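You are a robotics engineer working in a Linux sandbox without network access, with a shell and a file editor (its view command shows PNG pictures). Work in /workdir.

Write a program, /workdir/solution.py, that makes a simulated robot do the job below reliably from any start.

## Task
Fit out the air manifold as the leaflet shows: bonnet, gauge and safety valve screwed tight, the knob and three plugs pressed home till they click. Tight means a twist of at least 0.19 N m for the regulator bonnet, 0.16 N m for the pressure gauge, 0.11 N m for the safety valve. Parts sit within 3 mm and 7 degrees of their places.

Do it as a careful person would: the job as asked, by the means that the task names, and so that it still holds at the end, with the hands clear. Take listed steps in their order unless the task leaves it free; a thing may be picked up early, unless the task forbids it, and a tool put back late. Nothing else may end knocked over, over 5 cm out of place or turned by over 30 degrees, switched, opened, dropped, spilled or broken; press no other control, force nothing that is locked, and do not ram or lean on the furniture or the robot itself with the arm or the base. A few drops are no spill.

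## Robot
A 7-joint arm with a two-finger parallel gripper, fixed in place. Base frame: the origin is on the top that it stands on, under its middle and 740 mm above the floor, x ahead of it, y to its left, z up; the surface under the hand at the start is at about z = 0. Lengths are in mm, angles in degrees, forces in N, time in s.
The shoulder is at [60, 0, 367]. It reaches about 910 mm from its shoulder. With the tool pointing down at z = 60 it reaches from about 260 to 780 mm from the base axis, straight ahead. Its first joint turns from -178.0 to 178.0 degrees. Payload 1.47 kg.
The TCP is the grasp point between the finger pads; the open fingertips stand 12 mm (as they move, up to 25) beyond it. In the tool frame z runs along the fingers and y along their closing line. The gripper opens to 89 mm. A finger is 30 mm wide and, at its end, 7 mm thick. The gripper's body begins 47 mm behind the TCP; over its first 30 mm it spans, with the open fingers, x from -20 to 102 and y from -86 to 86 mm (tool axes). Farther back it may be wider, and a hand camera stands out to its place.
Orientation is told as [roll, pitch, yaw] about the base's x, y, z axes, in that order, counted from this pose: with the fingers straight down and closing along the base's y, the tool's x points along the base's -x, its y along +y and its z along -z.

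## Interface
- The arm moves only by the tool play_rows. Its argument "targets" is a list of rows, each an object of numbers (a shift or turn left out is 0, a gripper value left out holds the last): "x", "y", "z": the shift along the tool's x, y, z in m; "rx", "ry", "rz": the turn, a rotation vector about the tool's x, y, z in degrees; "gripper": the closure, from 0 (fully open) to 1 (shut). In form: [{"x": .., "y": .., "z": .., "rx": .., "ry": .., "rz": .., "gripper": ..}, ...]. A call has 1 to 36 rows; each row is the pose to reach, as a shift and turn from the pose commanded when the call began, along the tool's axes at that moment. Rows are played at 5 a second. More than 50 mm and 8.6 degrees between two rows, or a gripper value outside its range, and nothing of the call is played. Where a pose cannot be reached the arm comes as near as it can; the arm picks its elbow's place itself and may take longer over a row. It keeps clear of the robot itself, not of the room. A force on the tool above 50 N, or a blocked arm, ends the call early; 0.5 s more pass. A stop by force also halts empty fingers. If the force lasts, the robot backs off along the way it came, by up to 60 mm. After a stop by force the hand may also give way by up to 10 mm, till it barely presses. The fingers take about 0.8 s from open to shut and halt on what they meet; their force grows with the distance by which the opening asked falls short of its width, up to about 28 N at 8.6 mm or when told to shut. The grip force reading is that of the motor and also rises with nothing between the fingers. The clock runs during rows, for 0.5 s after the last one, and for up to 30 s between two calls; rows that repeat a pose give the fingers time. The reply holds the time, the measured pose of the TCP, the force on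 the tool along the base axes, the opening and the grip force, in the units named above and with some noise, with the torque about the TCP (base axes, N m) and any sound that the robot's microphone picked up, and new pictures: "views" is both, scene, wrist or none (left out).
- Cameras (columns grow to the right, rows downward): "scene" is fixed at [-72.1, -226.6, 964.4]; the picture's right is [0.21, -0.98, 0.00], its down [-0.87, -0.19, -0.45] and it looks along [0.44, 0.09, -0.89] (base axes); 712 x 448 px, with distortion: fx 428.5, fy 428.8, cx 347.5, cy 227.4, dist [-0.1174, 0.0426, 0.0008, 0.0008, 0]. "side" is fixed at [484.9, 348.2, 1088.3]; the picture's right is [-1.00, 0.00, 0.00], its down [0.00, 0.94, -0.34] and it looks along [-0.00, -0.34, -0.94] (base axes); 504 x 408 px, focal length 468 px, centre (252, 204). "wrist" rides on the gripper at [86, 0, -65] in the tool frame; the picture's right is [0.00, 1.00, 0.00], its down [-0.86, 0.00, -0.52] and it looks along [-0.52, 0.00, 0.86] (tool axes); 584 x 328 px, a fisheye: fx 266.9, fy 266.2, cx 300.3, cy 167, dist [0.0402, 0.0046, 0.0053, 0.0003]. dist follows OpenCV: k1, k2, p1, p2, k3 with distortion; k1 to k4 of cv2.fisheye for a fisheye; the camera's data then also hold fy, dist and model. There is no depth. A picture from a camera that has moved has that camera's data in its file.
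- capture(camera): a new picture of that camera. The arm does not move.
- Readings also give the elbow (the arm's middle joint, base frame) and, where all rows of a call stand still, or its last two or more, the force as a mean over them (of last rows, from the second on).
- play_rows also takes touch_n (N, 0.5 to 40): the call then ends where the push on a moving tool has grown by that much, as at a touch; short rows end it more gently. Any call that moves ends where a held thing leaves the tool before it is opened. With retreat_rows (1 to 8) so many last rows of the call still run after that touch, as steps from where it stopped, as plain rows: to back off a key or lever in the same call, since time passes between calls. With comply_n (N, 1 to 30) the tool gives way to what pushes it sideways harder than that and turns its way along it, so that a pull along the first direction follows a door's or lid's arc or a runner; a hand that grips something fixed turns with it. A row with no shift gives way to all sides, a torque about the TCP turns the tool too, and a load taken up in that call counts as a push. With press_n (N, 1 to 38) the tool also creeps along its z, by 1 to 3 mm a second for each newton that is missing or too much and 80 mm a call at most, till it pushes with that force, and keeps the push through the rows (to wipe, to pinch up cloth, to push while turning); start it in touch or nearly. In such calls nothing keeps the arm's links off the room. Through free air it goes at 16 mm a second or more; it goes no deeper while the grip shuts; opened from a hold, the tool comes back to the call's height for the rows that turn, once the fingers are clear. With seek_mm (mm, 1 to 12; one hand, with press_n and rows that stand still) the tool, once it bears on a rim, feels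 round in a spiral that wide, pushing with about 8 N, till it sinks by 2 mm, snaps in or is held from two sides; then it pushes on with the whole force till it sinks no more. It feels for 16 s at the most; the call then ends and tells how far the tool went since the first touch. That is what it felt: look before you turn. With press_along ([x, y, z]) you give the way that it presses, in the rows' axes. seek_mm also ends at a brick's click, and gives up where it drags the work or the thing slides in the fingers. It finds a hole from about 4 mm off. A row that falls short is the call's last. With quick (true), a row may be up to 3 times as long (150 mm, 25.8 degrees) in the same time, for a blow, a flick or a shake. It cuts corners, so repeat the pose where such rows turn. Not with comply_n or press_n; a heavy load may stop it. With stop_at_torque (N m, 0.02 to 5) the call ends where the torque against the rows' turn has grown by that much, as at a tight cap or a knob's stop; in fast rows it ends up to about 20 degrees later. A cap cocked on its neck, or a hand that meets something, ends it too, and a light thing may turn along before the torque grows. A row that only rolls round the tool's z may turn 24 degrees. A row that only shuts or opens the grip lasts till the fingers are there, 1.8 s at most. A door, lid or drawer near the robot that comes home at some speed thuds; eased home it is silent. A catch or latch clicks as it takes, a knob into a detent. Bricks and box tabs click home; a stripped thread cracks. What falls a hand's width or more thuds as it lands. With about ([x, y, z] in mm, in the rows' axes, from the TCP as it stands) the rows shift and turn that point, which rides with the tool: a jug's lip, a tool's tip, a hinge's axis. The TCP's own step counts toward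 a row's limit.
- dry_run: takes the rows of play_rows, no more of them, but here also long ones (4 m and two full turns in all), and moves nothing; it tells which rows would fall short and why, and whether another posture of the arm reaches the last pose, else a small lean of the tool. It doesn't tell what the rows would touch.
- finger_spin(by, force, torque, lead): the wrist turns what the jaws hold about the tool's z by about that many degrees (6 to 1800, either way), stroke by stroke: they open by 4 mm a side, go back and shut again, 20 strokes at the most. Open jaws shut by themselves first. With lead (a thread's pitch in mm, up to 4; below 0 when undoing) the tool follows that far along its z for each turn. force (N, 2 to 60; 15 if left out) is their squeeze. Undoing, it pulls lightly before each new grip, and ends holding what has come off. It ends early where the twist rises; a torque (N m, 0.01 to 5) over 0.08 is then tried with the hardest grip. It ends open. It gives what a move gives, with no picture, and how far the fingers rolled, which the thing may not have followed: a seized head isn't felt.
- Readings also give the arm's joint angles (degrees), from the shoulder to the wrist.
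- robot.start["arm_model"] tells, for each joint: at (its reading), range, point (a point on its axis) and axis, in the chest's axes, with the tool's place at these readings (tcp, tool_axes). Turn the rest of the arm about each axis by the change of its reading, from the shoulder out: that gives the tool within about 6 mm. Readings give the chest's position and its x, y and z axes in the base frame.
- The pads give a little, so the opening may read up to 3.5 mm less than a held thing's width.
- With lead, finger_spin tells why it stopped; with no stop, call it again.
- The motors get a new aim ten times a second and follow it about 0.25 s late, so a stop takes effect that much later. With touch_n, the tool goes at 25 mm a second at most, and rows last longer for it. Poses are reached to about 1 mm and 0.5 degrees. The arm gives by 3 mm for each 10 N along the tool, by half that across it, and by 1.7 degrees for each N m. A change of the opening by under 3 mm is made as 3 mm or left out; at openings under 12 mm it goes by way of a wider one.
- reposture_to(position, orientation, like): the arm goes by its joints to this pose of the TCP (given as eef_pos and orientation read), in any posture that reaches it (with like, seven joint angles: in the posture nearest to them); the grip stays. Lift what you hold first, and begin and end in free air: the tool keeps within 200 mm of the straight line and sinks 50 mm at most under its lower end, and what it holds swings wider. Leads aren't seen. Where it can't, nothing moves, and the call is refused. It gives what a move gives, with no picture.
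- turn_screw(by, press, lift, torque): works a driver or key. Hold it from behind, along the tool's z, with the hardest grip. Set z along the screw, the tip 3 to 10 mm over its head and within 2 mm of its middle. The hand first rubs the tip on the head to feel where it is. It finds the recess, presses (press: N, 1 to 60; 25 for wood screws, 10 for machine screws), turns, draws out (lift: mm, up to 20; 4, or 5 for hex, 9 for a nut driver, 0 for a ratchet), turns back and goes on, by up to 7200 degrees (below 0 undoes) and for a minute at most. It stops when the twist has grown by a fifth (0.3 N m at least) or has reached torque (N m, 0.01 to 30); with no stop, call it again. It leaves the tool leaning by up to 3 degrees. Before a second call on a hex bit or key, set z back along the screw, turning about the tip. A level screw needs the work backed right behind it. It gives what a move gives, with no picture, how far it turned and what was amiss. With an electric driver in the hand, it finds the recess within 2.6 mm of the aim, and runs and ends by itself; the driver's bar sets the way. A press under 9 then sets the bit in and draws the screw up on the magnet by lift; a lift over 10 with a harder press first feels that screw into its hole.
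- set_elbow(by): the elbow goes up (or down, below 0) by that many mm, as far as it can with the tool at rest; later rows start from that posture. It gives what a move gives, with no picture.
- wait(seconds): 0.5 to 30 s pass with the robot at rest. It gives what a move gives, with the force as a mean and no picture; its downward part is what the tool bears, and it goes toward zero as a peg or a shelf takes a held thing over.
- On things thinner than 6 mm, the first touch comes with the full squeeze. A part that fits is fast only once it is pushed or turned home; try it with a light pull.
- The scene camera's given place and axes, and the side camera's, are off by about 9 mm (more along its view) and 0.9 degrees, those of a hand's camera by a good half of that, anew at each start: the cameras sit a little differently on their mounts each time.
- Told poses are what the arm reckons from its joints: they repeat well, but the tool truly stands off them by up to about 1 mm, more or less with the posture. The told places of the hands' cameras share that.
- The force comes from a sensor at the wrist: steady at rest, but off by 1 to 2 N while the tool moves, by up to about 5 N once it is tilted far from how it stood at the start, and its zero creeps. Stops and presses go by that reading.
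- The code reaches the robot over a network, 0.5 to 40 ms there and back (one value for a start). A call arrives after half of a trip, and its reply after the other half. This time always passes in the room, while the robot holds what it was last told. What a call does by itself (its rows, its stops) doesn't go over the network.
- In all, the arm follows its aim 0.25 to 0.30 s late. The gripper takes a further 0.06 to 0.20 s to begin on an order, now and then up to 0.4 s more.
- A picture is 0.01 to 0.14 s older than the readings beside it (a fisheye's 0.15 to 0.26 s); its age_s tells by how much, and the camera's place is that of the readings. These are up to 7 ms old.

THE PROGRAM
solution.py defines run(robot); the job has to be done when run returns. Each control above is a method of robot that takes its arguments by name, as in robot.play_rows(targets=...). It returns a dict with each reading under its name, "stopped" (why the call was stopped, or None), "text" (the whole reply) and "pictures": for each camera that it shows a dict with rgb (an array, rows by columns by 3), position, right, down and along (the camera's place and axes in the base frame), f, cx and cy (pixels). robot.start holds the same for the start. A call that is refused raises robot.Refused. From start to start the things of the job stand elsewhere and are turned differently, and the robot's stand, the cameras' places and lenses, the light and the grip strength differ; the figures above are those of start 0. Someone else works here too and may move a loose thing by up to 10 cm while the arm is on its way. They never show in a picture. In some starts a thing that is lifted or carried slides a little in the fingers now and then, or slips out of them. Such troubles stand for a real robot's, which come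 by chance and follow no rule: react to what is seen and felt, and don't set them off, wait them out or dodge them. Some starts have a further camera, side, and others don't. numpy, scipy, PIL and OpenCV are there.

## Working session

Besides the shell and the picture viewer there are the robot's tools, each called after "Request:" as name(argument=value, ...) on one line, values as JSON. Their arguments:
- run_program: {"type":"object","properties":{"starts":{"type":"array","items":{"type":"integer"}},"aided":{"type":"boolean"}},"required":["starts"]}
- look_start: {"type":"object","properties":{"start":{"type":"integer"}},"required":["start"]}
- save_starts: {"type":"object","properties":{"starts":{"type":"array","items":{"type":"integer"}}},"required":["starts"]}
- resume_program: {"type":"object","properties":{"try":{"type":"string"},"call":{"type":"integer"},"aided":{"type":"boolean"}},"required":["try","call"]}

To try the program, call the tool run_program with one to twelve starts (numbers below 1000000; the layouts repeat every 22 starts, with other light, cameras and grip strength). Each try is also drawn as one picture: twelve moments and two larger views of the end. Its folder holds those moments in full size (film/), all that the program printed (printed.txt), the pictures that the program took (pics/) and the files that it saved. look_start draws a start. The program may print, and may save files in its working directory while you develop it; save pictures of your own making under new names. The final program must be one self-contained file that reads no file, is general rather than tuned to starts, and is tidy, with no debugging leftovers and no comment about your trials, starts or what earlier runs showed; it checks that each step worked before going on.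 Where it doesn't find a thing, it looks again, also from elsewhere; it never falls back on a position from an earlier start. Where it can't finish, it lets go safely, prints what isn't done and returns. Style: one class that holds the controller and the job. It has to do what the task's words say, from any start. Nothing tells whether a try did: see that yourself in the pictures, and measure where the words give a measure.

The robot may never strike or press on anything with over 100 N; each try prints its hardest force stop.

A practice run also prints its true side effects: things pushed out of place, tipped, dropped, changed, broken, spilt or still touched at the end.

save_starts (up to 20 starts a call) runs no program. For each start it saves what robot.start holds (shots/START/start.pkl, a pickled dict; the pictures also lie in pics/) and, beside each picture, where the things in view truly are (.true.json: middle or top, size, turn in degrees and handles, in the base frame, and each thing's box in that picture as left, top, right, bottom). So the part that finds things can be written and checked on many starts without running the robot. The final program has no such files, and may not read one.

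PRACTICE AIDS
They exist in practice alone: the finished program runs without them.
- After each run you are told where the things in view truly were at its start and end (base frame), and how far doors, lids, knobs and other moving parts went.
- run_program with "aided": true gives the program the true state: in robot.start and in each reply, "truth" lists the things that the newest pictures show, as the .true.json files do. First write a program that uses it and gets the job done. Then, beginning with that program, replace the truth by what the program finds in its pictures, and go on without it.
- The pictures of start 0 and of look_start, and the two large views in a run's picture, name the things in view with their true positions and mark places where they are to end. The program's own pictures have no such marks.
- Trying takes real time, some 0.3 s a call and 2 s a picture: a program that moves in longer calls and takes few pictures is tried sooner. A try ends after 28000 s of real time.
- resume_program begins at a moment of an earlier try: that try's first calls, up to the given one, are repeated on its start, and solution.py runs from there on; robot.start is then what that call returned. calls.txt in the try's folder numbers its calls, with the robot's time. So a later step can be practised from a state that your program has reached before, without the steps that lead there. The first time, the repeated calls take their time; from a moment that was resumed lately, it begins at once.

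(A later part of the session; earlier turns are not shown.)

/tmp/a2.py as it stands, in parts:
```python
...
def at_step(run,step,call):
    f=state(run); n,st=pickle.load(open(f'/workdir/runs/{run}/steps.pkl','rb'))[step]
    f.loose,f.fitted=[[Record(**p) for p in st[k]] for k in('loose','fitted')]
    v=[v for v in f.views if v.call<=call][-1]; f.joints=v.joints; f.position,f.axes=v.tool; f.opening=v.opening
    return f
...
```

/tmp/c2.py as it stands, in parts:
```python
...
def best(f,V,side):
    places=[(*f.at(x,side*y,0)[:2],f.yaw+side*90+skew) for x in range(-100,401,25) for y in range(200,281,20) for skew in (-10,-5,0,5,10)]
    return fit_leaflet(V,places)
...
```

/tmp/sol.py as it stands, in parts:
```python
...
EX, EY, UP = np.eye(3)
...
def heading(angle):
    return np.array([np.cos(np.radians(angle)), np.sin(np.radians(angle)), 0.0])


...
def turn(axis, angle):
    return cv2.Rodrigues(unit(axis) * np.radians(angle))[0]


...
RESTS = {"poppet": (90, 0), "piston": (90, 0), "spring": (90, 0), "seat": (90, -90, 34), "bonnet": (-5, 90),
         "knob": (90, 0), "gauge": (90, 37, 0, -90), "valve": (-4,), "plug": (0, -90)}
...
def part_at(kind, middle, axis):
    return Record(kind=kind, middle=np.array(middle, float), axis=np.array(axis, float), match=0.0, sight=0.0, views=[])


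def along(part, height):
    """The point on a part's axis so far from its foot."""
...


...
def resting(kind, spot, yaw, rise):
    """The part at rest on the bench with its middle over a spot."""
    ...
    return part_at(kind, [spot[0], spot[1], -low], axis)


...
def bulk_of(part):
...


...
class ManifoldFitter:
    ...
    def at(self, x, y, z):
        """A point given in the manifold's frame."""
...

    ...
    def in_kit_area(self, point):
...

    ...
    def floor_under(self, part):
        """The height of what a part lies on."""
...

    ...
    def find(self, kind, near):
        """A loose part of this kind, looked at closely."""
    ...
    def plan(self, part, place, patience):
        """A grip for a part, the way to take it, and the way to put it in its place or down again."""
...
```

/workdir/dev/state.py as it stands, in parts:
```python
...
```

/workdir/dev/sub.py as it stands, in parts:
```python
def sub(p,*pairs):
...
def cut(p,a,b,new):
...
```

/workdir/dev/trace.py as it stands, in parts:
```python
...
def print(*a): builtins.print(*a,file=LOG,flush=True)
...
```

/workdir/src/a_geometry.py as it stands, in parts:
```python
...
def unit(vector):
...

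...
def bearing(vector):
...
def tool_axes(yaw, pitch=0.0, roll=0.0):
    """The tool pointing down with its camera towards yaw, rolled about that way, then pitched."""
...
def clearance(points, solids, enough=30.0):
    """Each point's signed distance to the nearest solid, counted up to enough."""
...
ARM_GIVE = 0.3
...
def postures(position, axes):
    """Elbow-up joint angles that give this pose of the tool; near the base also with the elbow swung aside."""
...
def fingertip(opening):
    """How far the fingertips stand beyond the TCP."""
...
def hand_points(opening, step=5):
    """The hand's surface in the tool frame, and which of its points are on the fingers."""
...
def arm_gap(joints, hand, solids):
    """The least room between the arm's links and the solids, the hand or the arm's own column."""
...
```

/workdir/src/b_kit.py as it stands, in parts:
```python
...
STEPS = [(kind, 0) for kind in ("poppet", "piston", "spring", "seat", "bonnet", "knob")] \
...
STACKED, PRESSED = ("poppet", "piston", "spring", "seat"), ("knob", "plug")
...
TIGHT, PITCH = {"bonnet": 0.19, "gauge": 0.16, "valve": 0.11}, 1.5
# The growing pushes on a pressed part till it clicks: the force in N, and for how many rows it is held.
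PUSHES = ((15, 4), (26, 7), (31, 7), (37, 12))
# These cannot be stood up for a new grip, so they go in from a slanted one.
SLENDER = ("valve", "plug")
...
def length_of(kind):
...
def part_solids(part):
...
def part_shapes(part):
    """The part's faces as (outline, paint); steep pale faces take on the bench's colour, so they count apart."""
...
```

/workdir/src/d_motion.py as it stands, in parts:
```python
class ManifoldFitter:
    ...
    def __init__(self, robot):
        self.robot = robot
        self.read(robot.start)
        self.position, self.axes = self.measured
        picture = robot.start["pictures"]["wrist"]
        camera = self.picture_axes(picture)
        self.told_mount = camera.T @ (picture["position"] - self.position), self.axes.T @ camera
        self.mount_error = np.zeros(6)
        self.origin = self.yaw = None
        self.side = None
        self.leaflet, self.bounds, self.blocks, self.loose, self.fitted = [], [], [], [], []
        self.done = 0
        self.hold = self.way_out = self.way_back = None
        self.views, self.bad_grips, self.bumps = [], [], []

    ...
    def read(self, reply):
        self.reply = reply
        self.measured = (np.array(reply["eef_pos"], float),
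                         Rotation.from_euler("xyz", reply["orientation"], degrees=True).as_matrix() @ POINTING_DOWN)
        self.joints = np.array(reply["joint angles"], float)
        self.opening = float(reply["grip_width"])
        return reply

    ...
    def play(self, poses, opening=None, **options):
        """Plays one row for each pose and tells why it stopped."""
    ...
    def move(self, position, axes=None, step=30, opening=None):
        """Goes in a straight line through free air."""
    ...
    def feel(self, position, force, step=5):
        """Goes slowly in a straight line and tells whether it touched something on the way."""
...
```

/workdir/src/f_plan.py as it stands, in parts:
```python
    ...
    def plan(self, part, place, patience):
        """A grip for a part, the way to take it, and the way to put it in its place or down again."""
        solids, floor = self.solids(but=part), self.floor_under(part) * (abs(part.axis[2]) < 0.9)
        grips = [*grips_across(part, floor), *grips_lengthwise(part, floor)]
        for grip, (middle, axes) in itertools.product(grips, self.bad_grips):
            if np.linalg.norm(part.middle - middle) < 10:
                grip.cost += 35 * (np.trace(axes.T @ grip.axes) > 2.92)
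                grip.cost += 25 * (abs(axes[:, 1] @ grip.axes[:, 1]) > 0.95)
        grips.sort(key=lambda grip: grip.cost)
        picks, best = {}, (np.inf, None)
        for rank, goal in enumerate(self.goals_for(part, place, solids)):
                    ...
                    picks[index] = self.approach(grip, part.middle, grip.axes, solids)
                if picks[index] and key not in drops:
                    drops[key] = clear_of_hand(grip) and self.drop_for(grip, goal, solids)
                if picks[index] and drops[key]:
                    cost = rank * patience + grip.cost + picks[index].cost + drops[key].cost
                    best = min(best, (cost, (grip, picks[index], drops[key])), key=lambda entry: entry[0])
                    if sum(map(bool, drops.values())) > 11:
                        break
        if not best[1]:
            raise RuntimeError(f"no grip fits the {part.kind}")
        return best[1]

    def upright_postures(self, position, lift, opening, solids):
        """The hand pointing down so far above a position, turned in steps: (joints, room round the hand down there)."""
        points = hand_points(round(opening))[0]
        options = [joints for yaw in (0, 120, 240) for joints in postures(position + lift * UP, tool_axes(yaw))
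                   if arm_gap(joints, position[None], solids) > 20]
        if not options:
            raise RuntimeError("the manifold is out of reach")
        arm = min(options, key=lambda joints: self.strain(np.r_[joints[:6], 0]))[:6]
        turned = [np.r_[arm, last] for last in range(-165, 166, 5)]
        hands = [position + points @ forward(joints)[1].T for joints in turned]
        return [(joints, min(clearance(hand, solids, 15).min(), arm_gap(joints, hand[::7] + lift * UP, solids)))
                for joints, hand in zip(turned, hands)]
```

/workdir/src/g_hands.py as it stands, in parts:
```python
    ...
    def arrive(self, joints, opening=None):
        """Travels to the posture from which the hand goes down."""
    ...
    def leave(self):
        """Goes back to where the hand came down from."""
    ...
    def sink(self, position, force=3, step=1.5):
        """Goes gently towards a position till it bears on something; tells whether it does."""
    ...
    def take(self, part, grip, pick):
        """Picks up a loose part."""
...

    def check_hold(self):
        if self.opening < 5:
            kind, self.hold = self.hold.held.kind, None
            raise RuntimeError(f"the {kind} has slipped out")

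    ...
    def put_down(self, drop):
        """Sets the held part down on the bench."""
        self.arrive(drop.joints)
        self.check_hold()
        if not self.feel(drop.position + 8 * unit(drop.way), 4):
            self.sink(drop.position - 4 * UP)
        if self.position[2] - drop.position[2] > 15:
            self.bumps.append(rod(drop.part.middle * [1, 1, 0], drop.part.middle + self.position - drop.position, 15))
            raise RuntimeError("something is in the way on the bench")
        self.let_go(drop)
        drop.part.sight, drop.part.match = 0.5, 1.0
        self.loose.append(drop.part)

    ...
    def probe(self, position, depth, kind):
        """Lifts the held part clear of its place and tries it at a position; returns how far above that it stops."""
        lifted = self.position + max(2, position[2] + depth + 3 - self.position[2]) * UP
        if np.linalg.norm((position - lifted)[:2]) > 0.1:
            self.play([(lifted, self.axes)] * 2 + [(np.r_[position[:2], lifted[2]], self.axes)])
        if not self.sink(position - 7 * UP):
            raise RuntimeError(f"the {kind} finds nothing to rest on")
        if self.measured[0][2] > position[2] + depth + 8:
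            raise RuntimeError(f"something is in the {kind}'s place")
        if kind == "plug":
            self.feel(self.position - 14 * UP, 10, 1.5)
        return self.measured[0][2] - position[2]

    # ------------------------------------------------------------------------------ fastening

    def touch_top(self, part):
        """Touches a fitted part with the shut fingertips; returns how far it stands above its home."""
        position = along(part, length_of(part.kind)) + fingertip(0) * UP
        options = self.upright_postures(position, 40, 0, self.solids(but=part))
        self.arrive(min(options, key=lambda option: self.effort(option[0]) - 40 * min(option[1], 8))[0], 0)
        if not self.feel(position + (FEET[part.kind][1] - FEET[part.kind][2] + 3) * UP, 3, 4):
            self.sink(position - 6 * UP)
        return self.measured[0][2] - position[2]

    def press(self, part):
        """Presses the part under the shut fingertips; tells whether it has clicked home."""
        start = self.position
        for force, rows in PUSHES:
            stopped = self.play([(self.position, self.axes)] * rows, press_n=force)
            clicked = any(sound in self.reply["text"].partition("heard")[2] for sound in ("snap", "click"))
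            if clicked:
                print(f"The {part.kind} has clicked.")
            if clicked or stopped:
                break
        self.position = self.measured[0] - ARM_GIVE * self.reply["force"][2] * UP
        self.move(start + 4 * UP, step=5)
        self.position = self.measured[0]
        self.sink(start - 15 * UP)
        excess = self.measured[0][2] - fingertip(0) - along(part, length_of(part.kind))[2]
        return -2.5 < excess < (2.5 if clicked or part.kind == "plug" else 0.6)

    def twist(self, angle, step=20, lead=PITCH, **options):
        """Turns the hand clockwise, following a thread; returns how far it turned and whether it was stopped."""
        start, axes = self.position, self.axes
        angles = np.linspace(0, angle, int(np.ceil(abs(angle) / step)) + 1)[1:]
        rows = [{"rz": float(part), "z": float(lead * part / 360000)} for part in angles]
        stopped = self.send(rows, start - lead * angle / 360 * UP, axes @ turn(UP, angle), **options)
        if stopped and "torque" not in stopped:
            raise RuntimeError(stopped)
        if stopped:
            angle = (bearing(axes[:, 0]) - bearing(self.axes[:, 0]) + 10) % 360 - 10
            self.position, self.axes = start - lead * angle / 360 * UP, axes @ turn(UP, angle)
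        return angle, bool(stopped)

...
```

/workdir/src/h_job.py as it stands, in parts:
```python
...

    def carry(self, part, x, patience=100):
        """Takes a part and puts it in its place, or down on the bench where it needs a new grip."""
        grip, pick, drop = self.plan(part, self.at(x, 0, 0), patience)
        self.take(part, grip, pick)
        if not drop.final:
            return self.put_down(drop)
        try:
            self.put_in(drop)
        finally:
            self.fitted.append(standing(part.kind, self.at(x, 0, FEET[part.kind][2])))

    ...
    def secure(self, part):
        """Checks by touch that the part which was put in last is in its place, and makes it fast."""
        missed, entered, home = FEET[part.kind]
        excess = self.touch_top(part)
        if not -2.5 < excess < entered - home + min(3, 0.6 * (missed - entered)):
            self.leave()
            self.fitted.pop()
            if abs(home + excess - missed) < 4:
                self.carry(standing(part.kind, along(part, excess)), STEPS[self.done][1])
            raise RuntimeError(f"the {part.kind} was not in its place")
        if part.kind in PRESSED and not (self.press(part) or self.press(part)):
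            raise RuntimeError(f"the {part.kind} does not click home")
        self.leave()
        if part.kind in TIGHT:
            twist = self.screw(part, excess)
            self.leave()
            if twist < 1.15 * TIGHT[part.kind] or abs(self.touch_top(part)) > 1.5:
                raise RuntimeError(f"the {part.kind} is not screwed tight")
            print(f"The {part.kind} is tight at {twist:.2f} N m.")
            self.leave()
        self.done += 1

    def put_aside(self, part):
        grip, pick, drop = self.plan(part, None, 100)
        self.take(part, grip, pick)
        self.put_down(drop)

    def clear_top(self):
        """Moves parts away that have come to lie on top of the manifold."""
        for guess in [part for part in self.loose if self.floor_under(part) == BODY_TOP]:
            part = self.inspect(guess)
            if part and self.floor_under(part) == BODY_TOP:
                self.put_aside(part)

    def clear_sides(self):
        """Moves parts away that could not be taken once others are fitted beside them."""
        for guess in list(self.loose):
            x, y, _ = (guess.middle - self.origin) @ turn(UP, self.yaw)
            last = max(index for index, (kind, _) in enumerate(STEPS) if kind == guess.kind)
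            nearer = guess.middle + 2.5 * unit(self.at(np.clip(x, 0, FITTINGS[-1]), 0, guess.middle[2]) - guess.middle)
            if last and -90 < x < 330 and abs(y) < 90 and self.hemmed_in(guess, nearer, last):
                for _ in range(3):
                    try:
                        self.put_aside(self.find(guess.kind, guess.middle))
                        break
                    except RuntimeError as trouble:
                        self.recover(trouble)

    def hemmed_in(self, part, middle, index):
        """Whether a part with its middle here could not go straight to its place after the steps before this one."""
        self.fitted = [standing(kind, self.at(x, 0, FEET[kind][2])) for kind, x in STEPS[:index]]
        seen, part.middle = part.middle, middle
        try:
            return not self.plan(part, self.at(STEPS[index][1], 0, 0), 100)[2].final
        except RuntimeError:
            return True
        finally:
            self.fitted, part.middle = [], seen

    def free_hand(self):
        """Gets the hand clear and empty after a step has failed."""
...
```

```bash
cd /workdir && cat /tmp/a2.py; cat dev/fake.py | head -40; grep -n -A32 "^def hand_points" src/*.py | cut -d- -f3- | head -70; grep -n "^BODY\|^GAUGE_PORT\|^KIT_" src/*.py; sed -n 8,24p src/b_kit.py
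```

```text
import sys,pickle,time
sys.path.insert(0,'/workdir/dev')
from state import *
def at_step(run,step,call):
    f=state(run); n,st=pickle.load(open(f'/workdir/runs/{run}/steps.pkl','rb'))[step]
    f.loose,f.fitted=[[Record(**p) for p in st[k]] for k in('loose','fitted')]
    v=[v for v in f.views if v.call<=call][-1]; f.joints=v.joints; f.position,f.axes=v.tool; f.opening=v.opening
    return f
if __name__=='__main__':
  for run,step,call,q,op in [('028_start46',10,807,[-27,40,0,101,11,68,13],38),('028_start58',10,823,[-21,27,0,127,0,27,136],38),('028_start60',10,952,[-47,33,0,169,-65,-45,-31],38),('028_start61',8,751,[-13,34,0,152,-77,-41,-9],29)]:
    f=at_step(run,step,call); f.opening=op
    S=f.solids(); q=np.array(q,float)
    print(run,f.joints,'gap start',f.free_air(f.joints,S),'goal',f.free_air(q,S),forward(q)[0],forward(f.joints)[0])
    t=time.time(); print(f.route_to(q),time.time()-t)
    t=time.time(); [f.free_air(q,S) for _ in range(100)]; print((time.time()-t)*10,'ms')
    continue
    for d in (0,20,40,60,100,150):
        print(d,[ (j.round(),round(f.free_air(j,S),1)) for j in postures(p+d*UP,a) if abs(j-q).max()<60])
from data import *
def fake(D):
    f=ManifoldFitter.__new__(ManifoldFitter)
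    f.origin,f.yaw,f.mount_error,f.told_mount=D.origin,D.yaw,D.mount_error,D.told_mount
    f.leaflet,f.bounds,f.blocks,f.loose,f.fitted=[],[],[],[],[]; f.hold=None; f.bad_grips=[]; f.bumps=[]; f.opening=89.
    f.views=[v for v in D.views if v.tag in('find','high')]
    assert f.place_leaflet()
    f.blocks=fit_blocks([v for v in D.views if v.tag in('find','high','calib','survey')],f.at(122,0,0))
    return f
def world(S):
    W=pickle.load(open(f'/tmp/world{S}.pkl','rb')); f=ManifoldFitter.__new__(ManifoldFitter)
    vars(f).update(W); f.loose=[Record(**p) for p in W['loose']]; f.fitted=[]; f.hold=None; f.bad_grips=[]; f.bumps=[]; f.opening=89.; f.views=[]
    return f
def crop(v,c,parts=(),half=40,k=3,paint=False):
    px=project(v,np.array(c,float)); s=v.focal[0]/np.linalg.norm(c-v.origin); z=k/s
    M=np.c_[np.eye(2)*z,half*k-px*z]
    im=cv2.warpAffine(paintpic(v) if paint else v.rgb[...,::-1].copy(),M,(2*half*k,)*2,flags=cv2.INTER_CUBIC)
    for p in parts:
        for pts,_ in part_shapes(p):
            cv2.polylines(im,[cv2.convexHull(np.int32((project(v,pts)*z+M[:,2])*16))],True,(255,255,0),1,cv2.LINE_AA,4)
    return im
src/a_geometry.py:216:def hand_points(opening, step=5):
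    """The hand's surface in the tool frame, and which of its points are on the fingers."""
    finger = np.vstack([skin(low, high, step * (1 if index < 3 else 2.5))
                        for index, (low, high) in enumerate(finger_boxes(opening))])
    body = np.vstack([skin(low, high, 3 * step) for low, high in [
        ([-25, -52, -85], [25, 52, -47]), ([-38, -48, -160], [38, 48, -85]), ([-58, -17, -121], [-35, 17, -82]),
        ([75, -13, -101], [99, 13, -67]), ([99, -13, -98], [113, 13, -80]), ([38, -10, -128], [90, 10, -95]),
        ([-15, -68, -200], [15, -45, -155])]])
    points = np.vstack([finger, finger * [1, -1, 1], body])
    return points, (np.arange(len(points)) < 2 * len(finger)) & (points[:, 2] > fingertip(opening) - 43)


@functools.lru_cache(maxsize=None)
def closing_points(width, slack):
    """Like hand_points, for the hand both open by the slack and shut on the width."""
    (points, on_finger), (shut, on_shut) = hand_points(round(width + slack)), hand_points(round(width + 0.6))
    pads = shut[on_shut & (np.abs(shut[:, 1]) < width / 2 + 1)]
    return np.vstack([points, pads]), np.r_[on_finger, np.ones(len(pads), bool)]


def arm_gap(joints, hand, solids):
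    """The least room between the arm's links and the solids, the hand or the arm's own column."""
    line = forward(joints)[2]
    upper, fore = np.linspace(line[0], line[1], 5), np.linspace(line[3], line[4], 6)
    wrist = np.array([line[4], line[5], line[6]])
    balls = np.vstack([upper[1:], line[2], fore, wrist])
    radii = np.r_[[65] * 5, [52] * 6, [50] * 3]
    own = [COLUMN, rod(line[0], line[1], 65)]
    return min((np.minimum(clearance(balls, solids, 100), balls[:, 2]) - radii).min(),
               clearance(wrist, own, 100).min() - 50,
               clearance(hand, own + [rod(line[3], fore[-2], 45)]).min())
src/b_kit.py:6:BODY_LENGTH, BODY_WIDTH, BODY_TOP, BODY_MIDDLE = 305, 54, 34, 122
src/b_kit.py:8:GAUGE_PORT, VALVE_PORT, FITTINGS = 70, 130, (175, 215, 255)
src/b_kit.py:55:KIT_X, KIT_Y = (-460, 585), (-300, 345)
GAUGE_PORT, VALVE_PORT, FITTINGS = 70, 130, (175, 215, 255)
# Round edges of the manifold as (x, z, radius).
RIMS = np.array([(0, BOSS_TOP, 16.4), (0, BOSS_TOP, 6.8), (GAUGE_PORT, BODY_TOP, 6.8), (VALVE_PORT, BODY_TOP, 6.8)]
                + [(x, FITTING_TOP, 11.2) for x in FITTINGS])

# Each part as round sections (from, to, radius, paint) along its axis, from its foot as it is fitted.
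SECTIONS = {
    "poppet": [(0, 36, 6, "yellow")],
    "piston": [(0, 16, 14, "light"), (16, 26, 6, "light")],
    "spring": [(0, 28, 10, "green")],
    "seat": [(0, 9, 6.3, "grey"), (9, 18, 12, "grey")],
    "bonnet": [(0, 31, 22.3, "dark"), (31, 72, 19, "dark"), (72, 84, 5.7, "yellow")],
    "knob": [(0, 20, 19.5, "red")],
    "gauge": [(0, 10, 6, "yellow"), (10, 21, 8, "yellow"), (21, 40.5, 22, "dark"), (40.5, 41, 20.5, "light")],
    "valve": [(0, 10, 6, "yellow"), (10, 26.5, 11.5, "yellow"), (26.5, 46, 8, "yellow"), (46, 52, 9.5, "red")],
    "plug": [(0, 16, 4, "grey"), (16, 39, 9, "yellow")],
}
```

```bash
cd /workdir && cat dev/state.py | head -20; nproc; cat > /tmp/n1.py <<'E'
import sys; sys.path.insert(0,'/tmp')
from a2 import *
f=at_step('034_start86',10,900)
print(f.origin,f.yaw,f.side,[(p.kind,p.middle.round()) for p in f.loose])
f.loose=[]
for y in (38,40,42,45):
  for sk in (0,10,16,25):
    ax=heading(f.yaw+180+sk*1)   # stem (foot) towards +x
    p=part_at('plug',f.at(61.5,-y,9),ax)
    t=time.time()
    try: g,pk,d=f.plan(p,f.at(255,0,0),100); r=('ok',g.slant,d.final)
    except RuntimeError as e: r=e
    print(y,sk,((along(p,0)-f.origin)@turn(UP,f.yaw)).round(),r,round(time.time()-t,1))
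E
python3 /tmp/n1.py
```

```text
import sys,pickle,glob,os
sys.path.insert(0,'/workdir/dev')
from fake import *
def state(run):
    s=pickle.load(open(f'/workdir/runs/{run}/state.pkl','rb')); f=ManifoldFitter.__new__(ManifoldFitter)
    vars(f).update(s); f.loose=[Record(**p) for p in s['loose']]; f.fitted=[Record(**p) for p in s.get('fitted',[])]; f.hold=None; f.bad_grips=[]; f.bumps=[]; f.opening=89.
    f.views=[Record(**v) for v in s.get('views',[])]
    if not f.views:
        o=open(f'/workdir/runs/{run}/views.pkl','rb')
        while o.peek(): f.views.append(Record(**pickle.load(o)))
        for v in f.views: f.aim(v,f.mount_error)
    return f
def ready(v):
    v.hidden=hidden_pixels(v,4); v.paints=paints(v); return v
2
[412.92 328.6   -1.05] 225.18418772843006 1.0 [('plug', array([ 83., 281.,   9.]))]
38 0 [ 81. -38.   9.] no grip fits the plug 0.8
38 10 [ 81. -35.   9.] no grip fits the plug 0.8
38 16 [ 80. -33.   9.] no grip fits the plug 0.8
38 25 [ 79. -30.   9.] no grip fits the plug 0.9
40 0 [ 81. -40.   9.] no grip fits the plug 0.8
40 10 [ 81. -37.   9.] no grip fits the plug 0.8
40 16 [ 80. -35.   9.] no grip fits the plug 0.8
40 25 [ 79. -32.   9.] no grip fits the plug 0.9
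42 0 [ 81. -42.   9.] no grip fits the plug 0.8
42 10 [ 81. -39.   9.] ('ok', None, False) 1.0
42 16 [ 80. -37.   9.] ('ok', None, False) 1.1
42 25 [ 79. -34.   9.] no grip fits the plug 0.9
45 0 [ 81. -45.   9.] ('ok', None, False) 1.3
45 10 [ 81. -42.   9.] ('ok', None, False) 1.6
45 16 [ 80. -40.   9.] ('ok', None, False) 1.6
45 25 [ 79. -37.   9.] ('ok', None, False) 1.6
```

```bash
cd /workdir && sed -n 1,75p src/a_geometry.py; sed -n 150,215p src/a_geometry.py; sed -n 86,120p src/b_kit.py
```

```text
"""Fit out the air manifold as its leaflet shows.

The hand camera is calibrated on the manifold itself. Each part is found by fitting its shape to
the pictures, taken with a grip that is checked against a model of the bench, stood upright where
it lies, and then felt into its place. Lengths are in mm, angles in degrees, in the base frame.
"""
import contextlib
import functools
import itertools
from types import SimpleNamespace as Record

import cv2
import numpy as np
from scipy.ndimage import map_coordinates
from scipy.optimize import least_squares, minimize
from scipy.spatial.transform import Rotation

# ---------------------------------------------------------------------------------- geometry

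EX, EY, UP = np.eye(3)
POINTING_DOWN = np.diag([-1.0, 1.0, -1.0])
RING = np.array([[np.cos(angle), np.sin(angle)] for angle in np.arange(20) * np.pi / 10])


def unit(vector):
    return np.asarray(vector, float) / np.linalg.norm(vector)


def heading(angle):
    return np.array([np.cos(np.radians(angle)), np.sin(np.radians(angle)), 0.0])


def bearing(vector):
    return np.degrees(np.arctan2(vector[1], vector[0]))


def turn(axis, angle):
    return cv2.Rodrigues(unit(axis) * np.radians(angle))[0]


def turn_vector(rotation):
    return Rotation.from_matrix(rotation).as_rotvec(degrees=True)


def frame_along(axis):
    """Any set of axes whose third one is the given direction."""
    x, y, z = axis
    first = unit([0, z, -y] if abs(x) < 0.9 else [-z, 0, x])
    return np.column_stack([first, np.array([[0, -z, y], [z, 0, -x], [-y, x, 0]]) @ first, axis])


def tool_axes(yaw, pitch=0.0, roll=0.0):
    """The tool pointing down with its camera towards yaw, rolled about that way, then pitched."""
    return turn(UP, yaw + 180) @ POINTING_DOWN @ turn(EX, roll) @ turn(EY, pitch)


def box(centre, size, axes=np.eye(3)):
    return np.r_[centre, np.divide(size, 2), 0, np.ravel(axes)]


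def rod(start, end, radius):
    length = np.linalg.norm(np.subtract(end, start))
    axes = frame_along(unit(np.subtract(end, start)))
    return np.r_[np.add(start, end) / 2, radius, radius, length / 2, 1, axes.ravel()]


def clearance(points, solids, enough=30.0):
    """Each point's signed distance to the nearest solid, counted up to enough."""
    solids, gaps = np.asarray(solids), np.full(len(points), float(enough))
    extents = (np.abs(solids[:, 7:].reshape(-1, 3, 3)) * solids[:, None, 3:6]).sum(2) + enough
    columns = np.ascontiguousarray(points.T)
    near = ((solids[:, :3] - extents < columns.max(1)) & (solids[:, :3] + extents > columns.min(1))).all(1)
    for solid, extent in zip(solids[near], extents[near]):
        close = np.flatnonzero((np.abs(columns - solid[:3, None]) < extent[:, None]).all(0))
        if len(close):
        fourth = np.arccos(np.where(np.abs(cosine) < 1, cosine, np.nan)) + offset
        reach = about(UPPER_ARM[:, None] + about(np.outer(FOREARM, ones), fourth, 2, 0), third, 0, 1)
        squared = wrist[0] ** 2 + wrist[1] ** 2 - reach[1] ** 2
        out = np.sqrt(np.where(squared > 0, squared, np.nan))
        first = np.arctan2(wrist[1], wrist[0]) - np.arctan2(reach[1], out)
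        second = np.arctan2(out, wrist[2]) - np.arctan2(reach[0], reach[2])
        side, ahead = np.outer(EY, ones), np.outer(UP, ones)
        for joint in [(fourth, 2, 0), (third, 0, 1), (second, 2, 0), (first, 0, 1)]:
            side, ahead = about(side, *joint), about(ahead, *joint)
        fifth = np.arctan2(-(y * np.cross(side, ahead, axis=0)).sum(0), (y * side).sum(0))
        sixth = np.arctan2(-(x * ahead).sum(0), flange[:, 2] @ ahead)
        return np.degrees(np.c_[first, second, third, fourth, fifth, sixth, last]), (y * ahead).sum(0)

    swings = [0, 35, -35, 60, -60] if np.linalg.norm((position - SHOULDER - 200 * axes[:, 2])[:2]) < 290 else [0]
    last, third = (grid.ravel() for grid in np.meshgrid(np.radians(np.arange(-175, 176, 2.5)), np.radians(swings)))
    miss = solve(last, third)[1]
    at = np.flatnonzero((miss[:-1] * miss[1:] < 0) & (third[:-1] == third[1:]))
    found, miss = solve(last[at] + np.radians(2.5) * miss[at] / (miss[at] - miss[at + 1]), third[at])
    return list(found[(np.abs(miss) < 0.01) & (found > JOINT_LOW).all(1) & (found < JOINT_HIGH).all(1)])


def random_route(start, goal, clear):
    """A route of clear legs found by growing trees of postures from both ends; None if they do not meet."""
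    random, trees = np.random.default_rng(0), [[[start]], [[goal]]]
    spread = np.array([30, 5, 0, 5, 20, 10, 40])
    low = np.minimum(np.minimum(start, goal) - spread, [180, -40, 0, 90, 0, 60, 180]).clip(JOINT_LOW)
    high = np.maximum(np.maximum(start, goal) + spread, [-180, 0, 0, 120, 0, 90, -180]).clip(None, JOINT_HIGH)

    def nearest(tree, joints):
        return tree[np.argmin(((np.array([path[-1] for path in tree]) - joints) ** 2).sum(1))]

    for count in range(1500):
        side, aim = count % 2, random.uniform(low, high)
        path = nearest(trees[side], aim)
        step = path[-1] + (aim - path[-1]) * min(1, 20 / np.abs(aim - path[-1]).max())
        if clear(path[-1], step):
            trees[side].append(path + [step])
            back = nearest(trees[1 - side], step)
            if clear(step, back[-1]):
                rest = (path + [step] + back[::-1])[::1 - 2 * side]
                route = [rest.pop(0)]
                while rest:
                    index = next((index for index in range(len(rest) - 1, 0, -1) if clear(route[-1], rest[index])), 0)
                    route, rest = route + [rest[index]], rest[index + 1:]
                return route
    return None


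def closure(opening):
    return float(np.clip(1 - opening / FULL_OPENING, 0, 1))


def fingertip(opening):
    """How far the fingertips stand beyond the TCP."""
    return np.sqrt(55 ** 2 - (35.465 - (FULL_OPENING - opening) / 2) ** 2) - 30.04


def finger_boxes(opening):
    """Corners of the boxes that make up the finger on the tool's +y side."""
    y, z = opening / 2, fingertip(opening)
    return [([-15, y, z - 10], [15, y + 7, z]), ([-15, y, z - 42], [15, y + 8, z - 10]),
            ([-10, y + 8, z - 42], [10, y + 14, z - 10]), ([-15, y + 4, z - 54], [15, y + 18, z - 40]),
            ([-15, y + 10, z - 68], [15, y + 33, z - 52]), ([-13, 30, -95], [13, y / 1.5 + 58, z - 66])]


@functools.lru_cache(maxsize=None)

def part_solids(part):
    axes = frame_along(part.axis).ravel()
    return [np.r_[along(part, (a + b) / 2), radius, radius, (b - a) / 2, 1, axes]
            for a, b, radius, _ in SECTIONS[part.kind]]


def part_shapes(part):
    """The part's faces as (outline, paint); steep pale faces take on the bench's colour, so they count apart."""
    ring, shapes = RING @ frame_along(part.axis)[:, :2].T, []
    for a, b, radius, paint in SECTIONS[part.kind]:
        ends = np.array([along(part, a) + radius * ring, along(part, b) + radius * ring])
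        if paint not in ("grey", "light") or b - a < 1 or radius < 5:
            shapes.append((np.vstack(ends), paint))
            continue
        shapes.append((np.vstack(ends), "shaded"))
        if abs(part.axis[2]) > 0.45:
            shapes.append((ends[int(part.axis[2] > 0)], paint))
        if (ring[:, 2] > 0.5).sum() > 1:
            shapes.append((np.vstack(ends[:, ring[:, 2] > 0.5]), paint))
    return shapes


def block_solid(size, x, y, yaw):
    return box([x, y, size[2] / 2], size, turn(UP, yaw))


def block_shapes(block):
    return [(piece, "brown") for piece in outlines(block)]


def leaflet_face(x, y, yaw):
    """The printed face, given the middle of its lower edge and the way in which it leans back."""
    slope = LEAFLET_DEPTH * heading(yaw) + LEAFLET_HEIGHT * UP
    axes = np.column_stack([heading(yaw - 90), unit(slope), np.cross(heading(yaw - 90), unit(slope))])
```

```bash
cd /workdir && cat > solution.py <<'E'
import numpy as np
def run(robot):
    def show(tag,r):
        print(tag,r['eef_pos'],r['force'],r['ft_torque'],[l for l in r['text'].split('\n') if 'heard' in l],r['stopped']); return r
    show('start',robot.start)
    z0=robot.start['eef_pos'][2]
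    for f,n in ((15,4),(26,7),(31,7),(37,12)):
        r=show(f,robot.play_rows(targets=[{}]*n,press_n=f))
    up=(z0+4-r['eef_pos'][2]+0.3*r['force'][2])/1000
    show('up',robot.play_rows(targets=[{'z':-up*k/4} for k in (1,2,3,4)]))
    show('sink',robot.play_rows(targets=[{'z':0.0015*k} for k in range(1,13)],touch_n=3))
E
```

```text
(no output)
```

Request:
resume_program(try="044_start1026", call=777)

```text
start 1026: the program ran to its end; ended at 1176 s after 6 calls; force stops 0; side effects: am plug0 is still touched; picture: runs/045_start1026/film.png
truly, at the start (base frame, mm): valve poppet middle [620.0, 380.0, 18.0], turned -103.0 degrees; nylon piston middle [677.0, 340.0, 13.0], turned -115.0 degrees; coil spring middle [680.0, 421.0, 14.0], turned 143.0 degrees; spring seat middle [592.0, 32.0, 9.0], turned 157.0 degrees; regulator bonnet middle [587.0, 453.0, 21.0], turned 85.0 degrees; regulator knob middle [350.0, 243.0, 10.0], turned -135.0 degrees; pressure gauge middle [553.0, 335.0, 21.0], turned 178.0 degrees; safety valve middle [561.0, -1.0, 11.0], turned -142.0 degrees; blanking plug middle [328.0, 47.0, 9.0], turned 56.0 degrees; blanking plug middle [499.0, -172.0, 9.0], turned -157.0 degrees; blanking plug middle [410.0, 32.0, 9.0], turned -25.0 degrees; plug block middle [495.0, 28.0, 12.0], turned -135.0 degrees; leaflet middle [767.0, -6.0, 133.0], turned -139.0 degrees
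truly, at the end (base frame, mm): valve poppet middle [591.0, 294.0, 40.0], turned -134.0 degrees; nylon piston middle [591.0, 294.0, 59.0], turned 171.0 degrees; coil spring middle [591.0, 294.0, 76.0], turned -173.0 degrees; spring seat middle [591.0, 294.0, 90.0], turned -157.0 degrees; regulator bonnet middle [590.0, 293.0, 76.0], turned -8.0 degrees; regulator knob middle [590.0, 293.0, 115.0], turned -178.0 degrees; pressure gauge middle [541.0, 244.0, 45.0], turned 78.0 degrees; safety valve middle [499.0, 201.0, 50.0], turned -41.0 degrees; blanking plug middle [467.0, 170.0, 68.0], turned 105.0 degrees; blanking plug middle [499.0, -172.0, 9.0], turned -157.0 degrees; blanking plug middle [380.0, 408.0, 9.0], turned 90.0 degrees; plug block middle [495.0, 28.0, 12.0], turned -135.0 degrees; drilled block middle [693.0, 226.0, 9.0], turned -135.0 degrees; leaflet middle [767.0, -6.0, 133.0], turned -139.0 degrees
start [466.9, 169.4, 113.2] [0.2, -0.8, 0.3] [0.16, 0.04, -0.03] [] stopped in row 3: the force on the tool changed by as much as was asked; the commanded pose now lies on the row's line, as far along as the tool got
15 [468.7, 170.1, 113.0] [-4.1, -2.6, 16.1] [0.12, 0.19, -0.02] [] None
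26 [469.1, 170.2, 112.7] [-7.1, -3.7, 25.1] [0.09, 0.28, -0.01] [] None
31 [469.2, 170.3, 112.5] [-9.7, -4.6, 31.8] [0.05, 0.41, -0.02] [] None
37 [469.3, 170.4, 112.1] [-12.6, -5.8, 38.7] [0.0, 0.49, 0.0] [] None
up [466.1, 169.2, 111.4] [0.0, -0.8, 0.3] [0.17, 0.06, -0.03] [] None
sink [466.4, 169.1, 111.4] [0.1, -0.9, 0.4] [0.14, 0.07, -0.03] [] stopped in row 2: the force on the tool changed by as much as was asked; the commanded pose now lies on the row's line, as far along as the tool got
```

```bash
cd /workdir && cat > solution.py <<'E'
import numpy as np
from scipy.spatial.transform import Rotation
def run(robot):
    def show(tag,r):
        print(tag,r['eef_pos'],r['force'],r['ft_torque'],[l for l in r['text'].split('\n') if 'heard' in l],r['stopped']); return r
    r=show('start',robot.start)
    p0=np.array(r['eef_pos']); f0=np.array(r['force'])
    A=Rotation.from_euler('xyz',r['orientation'],degrees=True).as_matrix()@np.diag([-1.,1,-1])
    for f,n in ((12,4),(18,5),(24,5),(29,5),(33,5),(37,7),(37,7)):
        d=(p0-r['eef_pos']+0.15*(r['force']-f0))*[1,1,0]
        x,y,_=A.T@d/1000
        r=show((f,d.round(1)),robot.play_rows(targets=[{'x':x,'y':y}]*n,press_n=f))
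        if 'heard' in r['text']: break
    up=(p0[2]+4-r['eef_pos'][2]+0.3*r['force'][2])/1000
    show('up',robot.play_rows(targets=[{'z':-up*k/4} for k in (1,2,3,4)]))
    show('sink',robot.play_rows(targets=[{'z':0.0015*k} for k in range(1,13)],touch_n=3))
E
```

```text
(no output)
```

Request:
resume_program(try="044_start1026", call=777)

```text
start 1026: the program ran to its end; ended at 1171 s after 4 calls; force stops 0; side effects: am plug0 is still touched; picture: runs/046_start1026/film.png
truly, at the start (base frame, mm): valve poppet middle [620.0, 380.0, 18.0], turned -103.0 degrees; nylon piston middle [677.0, 340.0, 13.0], turned -115.0 degrees; coil spring middle [680.0, 421.0, 14.0], turned 143.0 degrees; spring seat middle [592.0, 32.0, 9.0], turned 157.0 degrees; regulator bonnet middle [587.0, 453.0, 21.0], turned 85.0 degrees; regulator knob middle [350.0, 243.0, 10.0], turned -135.0 degrees; pressure gauge middle [553.0, 335.0, 21.0], turned 178.0 degrees; safety valve middle [561.0, -1.0, 11.0], turned -142.0 degrees; blanking plug middle [328.0, 47.0, 9.0], turned 56.0 degrees; blanking plug middle [499.0, -172.0, 9.0], turned -157.0 degrees; blanking plug middle [410.0, 32.0, 9.0], turned -25.0 degrees; plug block middle [495.0, 28.0, 12.0], turned -135.0 degrees; leaflet middle [767.0, -6.0, 133.0], turned -139.0 degrees
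truly, at the end (base frame, mm): regulator bonnet middle [590.0, 293.0, 76.0], turned -8.0 degrees; regulator knob middle [590.0, 293.0, 115.0], turned -178.0 degrees; pressure gauge middle [541.0, 244.0, 45.0], turned 78.0 degrees; safety valve middle [499.0, 201.0, 50.0], turned -41.0 degrees; blanking plug middle [467.0, 170.0, 65.0], turned 105.0 degrees; blanking plug middle [499.0, -172.0, 9.0], turned -157.0 degrees; blanking plug middle [380.0, 408.0, 9.0], turned 90.0 degrees; plug block middle [495.0, 28.0, 12.0], turned -135.0 degrees; drilled block middle [693.0, 226.0, 9.0], turned -135.0 degrees; leaflet middle [767.0, -6.0, 133.0], turned -139.0 degrees
start [466.9, 169.4, 113.2] [0.2, -0.8, 0.3] [0.16, 0.04, -0.03] [] stopped in row 3: the force on the tool changed by as much as was asked; the commanded pose now lies on the row's line, as far along as the tool got
(12, array([0., 0., 0.])) [468.4, 170.1, 113.1] [-2.0, -2.4, 11.7] [0.13, 0.12, -0.04] [] None
(18, array([-1.8, -0.9,  0. ])) [466.8, 169.6, 108.2] [-2.2, -1.4, 14.1] [0.13, 0.14, -0.03] ['heard: snap'] None
up [464.0, 168.3, 114.8] [0.3, -0.9, -0.2] [0.16, 0.06, -0.04] [] None
sink [464.5, 168.1, 108.3] [-0.2, -1.0, 0.7] [0.16, 0.03, -0.04] [] stopped in row 7: the force on the tool changed by as much as was asked; the commanded pose now lies on the row's line, as far along as the tool got
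```

```bash
cd /workdir && grep -n -B1 -A1 "ARM_GIVE" src/a_geometry.py src/b_kit.py | head; cat > /tmp/e2.py <<'E'
import sys; sys.path.insert(0,'/workdir/dev')
from sub import *
sub('src/b_kit.py',
('''# The growing pushes on a pressed part till it clicks: the force in N, and for how many rows it is held.
PUSHES = ((15, 4), (26, 7), (31, 7), (37, 12))
''','''# The growing forces in N with which a part is pressed till it clicks.
PRESSES = (12, 18, 24, 29, 33, 37, 37)
'''))
sub('src/d_motion.py',
('''        self.robot = robot
        self.read(robot.start)
''','''        self.robot = robot
        self.clicked = False
        self.read(robot.start)
'''),
('''        self.mount_error = np.zeros(6)
''','''        self.mount_error, self.touch_errors = np.zeros(6), [0.0]
'''),
('''        self.opening = float(reply["grip_width"])
''','''        self.opening, self.force = float(reply["grip_width"]), np.array(reply["force"], float)
        self.clicked |= any(sound in reply["text"].partition("heard")[2] for sound in ("snap", "click"))
'''))
sub('src/f_plan.py',
('''        """A grip for a part, the way to take it, and the way to put it in its place or down again."""
''','''        """A grip for a part, the way to take it, and the way to put it in its place or down again; else None."""
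'''),
('''        if not best[1]:
            raise RuntimeError(f"no grip fits the {part.kind}")
        return best[1]
''','''        return best[1]

    def pushes_for(self, part, solids):
        """Level pushes that would give a part more room, best first."""
        outline, options = np.vstack([shape for shape, _ in part_shapes(part)]) + 2 * UP, []
        for way, length in itertools.product(range(0, 360, 15), range(40, 251, 30)):
            push = heading(self.yaw + way) * length
            rooms = [clearance(outline + push * share, solids).min() for share in np.linspace(0, 1, length // 10)]
            if min(rooms) > min(rooms[0], 2) - 1 and rooms[-1] > rooms[0] + 8 and self.in_kit_area(part.middle + push):
                options.append((length / 8 - rooms[-1], push))
        return [push for _, push in sorted(options, key=lambda option: option[0])]

    def plan_push(self, part):
        """How the shut fingertips can come down behind a part and push it into the open; else None."""
        solids, own = self.solids(but=part), part_solids(part)
        points, on_finger = hand_points(0)
        margins, middle = np.where(on_finger, 1.8, 6), bulk_of(part) * [1, 1, 0] + (self.floor_under(part) + 3) * UP
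        for push, pitch, spin, aside in itertools.product(self.pushes_for(part, solids), (0, 20, -20, 35, -35),
                                                          (90, -90, 50, -50, 130, -130, 0, 180), (0, 5, -5, 10, -10)):
            axes = tool_axes(bearing(push) + spin, pitch)
            hand = points @ axes.T
            within = middle + aside * heading(bearing(push) + 90) - fingertip(0) * axes[:, 2] * [1, 1, 0] \\
                - hand[:, 2].min() * UP
            if clearance(within + hand, own).min() > -3 or (clearance(within + hand, solids, 9) < margins).any():
                continue
            starts = (within - back * unit(push) for back in itertools.count(12, 4))
            start = next(start for start in starts if clearance(start + hand, own).min() > 4)
            corners = [start + 60 * UP, start, start + push, start + push + 60 * UP]
            path = np.vstack([np.linspace(a, b, 2 + int(np.linalg.norm(b - a) / 10))
                              for a, b in zip(corners, corners[1:])])
            if all((clearance(position + hand, solids, 9) > margins).all() for position in path):
                joints = self.posture_for(path, axes, hand[::7], solids)
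                if joints is not None:
                    return Record(joints=joints, start=start, push=push)
        return None

    def posture_for(self, path, axes, hand, solids):
        """An easy posture from which the arm can follow a path without turning the hand; else None."""
        for first in sorted(postures(path[0], axes), key=self.strain):
            joints = first
            for position in path[::3]:
                near = [other for other in postures(position, axes) if np.abs(other - joints).max() < 25]
                if not near or arm_gap(near[0], position + hand, solids) < 8:
                    break
                joints = near[0]
            else:
                return first
        return None
'''))
sub('src/g_hands.py',
('''    def check_hold(self):
''','''    def push_out(self, part):
        """Pushes a part into the open, if there is a way to."""
        plan = self.plan_push(part)
        if not plan:
            return
        self.arrive(plan.joints, 0)
        self.feel(plan.start, 4, 3)
        if self.position[2] < plan.start[2] + 3:
            self.feel(self.position + plan.push + 0.5 * UP, 10, 7)
            part.middle, part.sight = part.middle + (self.position - plan.start) * [1, 1, 0], 0.5
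            self.way_out = self.position + 60 * UP
        self.leave()

    def check_hold(self):
'''),
('''        self.arrive(drop.joints)
        self.check_hold()
        self.feel(drop.position + (depth + 4) * UP, 3, 4)
''','''        self.arrive(drop.joints)
        self.check_hold()
        self.clicked = False
        self.feel(drop.position + (depth + 4) * UP, 3, 4)
'''),
('''    def touch_top(self, part):
''','''    def excess(self, part):
        """How far the shut fingertips stand above the top of a part that is home."""
        return self.measured[0][2] - fingertip(0) - along(part, length_of(part.kind))[2] - np.median(self.touch_errors)

    def touch_top(self, part):
'''),
('''        return self.measured[0][2] - position[2]

    def press''','''        return self.excess(part)

    def press'''))
cut('src/g_hands.py','    def press(self, part):','    def twist(','''    def press(self, part):
        """Presses the part under the shut fingertips, ever harder, till it clicks; tells whether it is home.

        The loaded arm also gives sideways, which would jam the part, so that is steered out push by push.
        """
        start, touch, unloaded = self.position, self.measured[0], self.force
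        for force in PRESSES:
            drift = (self.measured[0] - touch - ARM_GIVE / 2 * (self.force - unloaded)) * [1, 1, 0]
            if self.play([(self.position - drift, self.axes)] * 5, press_n=force) or self.clicked:
                break
        self.position = np.r_[self.position[:2], self.measured[0][2] - ARM_GIVE * self.force[2]]
        self.move(start + 4 * UP, step=5)
        self.position = self.measured[0]
        self.sink(start - 15 * UP)
        return -2.5 < self.excess(part) < (2 if self.clicked else 0.3)

''')
sub('src/h_job.py',
('''    def carry(self, part, x, patience=100):
        """Takes a part and puts it in its place, or down on the bench where it needs a new grip."""
        grip, pick, drop = self.plan(part, self.at(x, 0, 0), patience)
        self.take(part, grip, pick)
''','''    def pick_up(self, part, place=None, patience=100):
        """Takes a part and returns where it is to go; one that no grip fits is pushed into the open instead."""
        plan = self.plan(part, place, patience)
        if not plan:
            self.push_out(part)
            raise RuntimeError(f"no grip fitted the {part.kind} where it lay")
        grip, pick, drop = plan
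        self.take(part, grip, pick)
        return drop

    def carry(self, part, x, patience=100):
        """Takes a part and puts it in its place, or down on the bench where it needs a new grip."""
        drop = self.pick_up(part, self.at(x, 0, 0), patience)
'''),
('''        if part.kind in PRESSED and not (self.press(part) or self.press(part)):
            raise RuntimeError(f"the {part.kind} does not click home")
''','''        if part.kind in STACKED:
            self.touch_errors.append(excess + np.median(self.touch_errors))
        if part.kind in PRESSED:
            if not (self.press(part) or self.press(part)):
                raise RuntimeError(f"the {part.kind} does not click home")
            print(f"The {part.kind} is home, {'with' if self.clicked else 'without'} a click.")
'''),
('''    def put_aside(self, part):
        grip, pick, drop = self.plan(part, None, 100)
        self.take(part, grip, pick)
        self.put_down(drop)

''',''),
('self.put_aside(part)','self.put_down(self.pick_up(part))'),
('self.put_aside(self.find(guess.kind, guess.middle))','self.put_down(self.pick_up(self.find(guess.kind, guess.middle)))'),
('''        try:
            return not self.plan(part, self.at(STEPS[index][1], 0, 0), 100)[2].final
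        except RuntimeError:
            return True
        finally:
            self.fitted, part.middle = [], seen
''','''        plan = self.plan(part, self.at(STEPS[index][1], 0, 0), 100)
        self.fitted, part.middle = [], seen
        return not (plan and plan[2].final)
'''))
E
python3 /tmp/e2.py && ./mk.sh && awk 'length>120' src/*.py; grep -n 'reply\["force"\]\|PUSHES' solution.py; head -12 dev/data.py
```

```text
src/a_geometry.py-111-# The arm gives by so many mm for each N along the tool.
src/a_geometry.py:112:ARM_GIVE = 0.3
src/a_geometry.py-113-STAND = [box([-3, 40.5, 85], [274, 345, 30]), rod([0, 0, 0], [0, 0, 70], 122),
839:        self.opening, self.force = float(reply["grip_width"]), np.array(reply["force"], float)
import sys,glob,pickle,time; sys.path.insert(0,'/workdir')
import numpy as np
np.set_printoptions(precision=2,suppress=True,linewidth=200)
import glob as _g
SRC=''.join(open(f).read() for f in sorted(_g.glob('/workdir/src/*.py')))
open('/tmp/sol.py','w').write(SRC); sys.path.insert(0,'/tmp')
from sol import *
FILES={int(f.split('start')[1].split('/')[0]):f for f in glob.glob('/workdir/runs/01[456]_start*/data.pkl')}
STARTS=sorted(FILES,key=lambda s:s%22)
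def dataset(S,tags=None):
    D=Record(**pickle.load(open(FILES[S],'rb'))); D.views=[Record(**v) for v in D.views]
    if tags: D.views=[v for v in D.views if tags(v.tag)]
```

```bash
cd /workdir && cat > /tmp/n2.py <<'E'
import sys; sys.path.insert(0,'/tmp')
from a2 import *
rng=np.random.default_rng(int(sys.argv[1])); T0=time.time()
runs=[r for r in sorted(os.listdir('runs')) if r[:3] in('033','034') and os.path.exists(f'runs/{r}/steps.pkl')]
N=G=P=0
while time.time()-T0<270:
    run=runs[rng.integers(len(runs))]; step=int(rng.choice([1,2,3,4,5,6,7,7,8,9,10,10]))
    try: f=at_step(run,step,10**6)
    except KeyError: continue
    f.touch_errors=[0]; kind=STEPS[step][0]
    own=[p for p in f.loose if p.kind==kind]
    f.loose=[p for p in f.loose if not own or p is not own[0]]
    S=f.solids()
    for _ in range(3000):
        p=resting(kind,f.at(rng.uniform(-70,310),rng.uniform(-60,60),0),rng.uniform(0,360),rng.choice(RESTS[kind]))
        c=clearance(np.vstack([s for s,_ in part_shapes(p)]+[along(p,np.linspace(0,length_of(kind),9)[:,None])]),S).min()
        if 0<c<6: break
    else: continue
    f.loose.append(p); N+=1
    if f.plan(p,f.at(STEPS[step][1],0,0),100): G+=1; continue
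    t=time.time(); pl=f.plan_push(p); P+=bool(pl); R=turn(UP,f.yaw)
    print(run[9:],kind,step,((p.middle-f.origin)@R*[1,f.side,1]).round(),(p.axis@R*[1,f.side,1]).round(1),'push',pl and (pl.push@R*[1,f.side,1]).round(),round(time.time()-t,1),flush=True)
print(N,G,P)
E
(python3 /tmp/n2.py 1 > /tmp/n2a.txt 2>&1 &) ; sleep 3; python3 /tmp/n2.py 2 > /tmp/n2b.txt 2>&1; sleep 8; tail -n 40 /tmp/n2a.txt /tmp/n2b.txt
```

```text
==> /tmp/n2a.txt <==
74 spring 2 [44. 38. 14.] [ 0. -0.  1.] push [-130.    0.    0.] 1.4
80 knob 5 [-42. -52.  10.] [-0.  0.  1.] push [ 26. -97.   0.] 7.0
83 valve 7 [281. -51.  12.] [-0.8  0.6 -0.1] push None 5.7
67 spring 2 [140. -38.  14.] [-0.  0.  1.] push [190.  -0.   0.] 5.1
91 plug 10 [-43.  28.   9.] [-0.9 -0.4  0. ] push [-61. -35.   0.] 1.3
85 piston 1 [146.  49.  14.] [-0.2  1.   0. ] push None 2.6
83 plug 9 [163. -40.  20.] [ 0.  0. -1.] push None 9.3
73 plug 9 [ 14. -37.  20.] [-0. -0. -1.] push [-100.   -0.    0.] 2.5
76 plug 9 [20. 36. 20.] [ 0. -0. -1.] push [-100.   -0.    0.] 1.1
81 valve 7 [298. -21.  12.] [ 0.9  0.5 -0.1] push [ 10. -39.   0.] 0.8
66 plug 9 [46. 37.  9.] [1. 0. 0.] push [-160.    0.    0.] 1.4
78 piston 1 [-18. -42.  13.] [-0.  0.  1.] push None 3.4
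75 spring 2 [185.  39.  14.] [-0. -0.  1.] push [160.  -0.   0.] 1.5
99 86 9

==> /tmp/n2b.txt <==
68 knob 5 [21. 54. 10.] [0. 0. 1.] push None 1.4
82 bonnet 4 [-66.  -4.  42.] [0. 0. 1.] push [-49. -49.   0.] 6.4
74 plug 9 [46. 49.  9.] [ 0.6 -0.8  0. ] push [-130.    0.    0.] 0.7
68 plug 10 [11. 38. 20.] [-0.  0. -1.] push [-100.   -0.    0.] 0.6
77 plug 9 [ 75. -50.   9.] [-0.7  0.7  0. ] push [ 97. -26.   0.] 5.4
80 plug 8 [274.  55.  20.] [ 0.  0. -1.] push None 7.2
77 plug 9 [68. 36.  9.] [-1.  0.  0.] push [-160.   -0.    0.] 3.2
80 piston 1 [-35. -44.  13.] [-0.  0.  1.] push None 5.3
72 spring 2 [285. -28.  14.] [-0. -0.  1.] push [-28. -28.   0.] 1.5
76 plug 9 [  8. -45.   9.] [0.9 0.3 0. ] push [-100.   -0.    0.] 4.1
83 seat 3 [64. 43. 11.] [ 0.8 -0.2  0.6] push None 1.2
85 valve 7 [ 1. 49. 12.] [-0.7  0.7 -0.1] push [-130.   -0.    0.] 0.8
83 piston 1 [218. -45.  14.] [-0.7  0.7  0. ] push None 4.8
96 83 8
```

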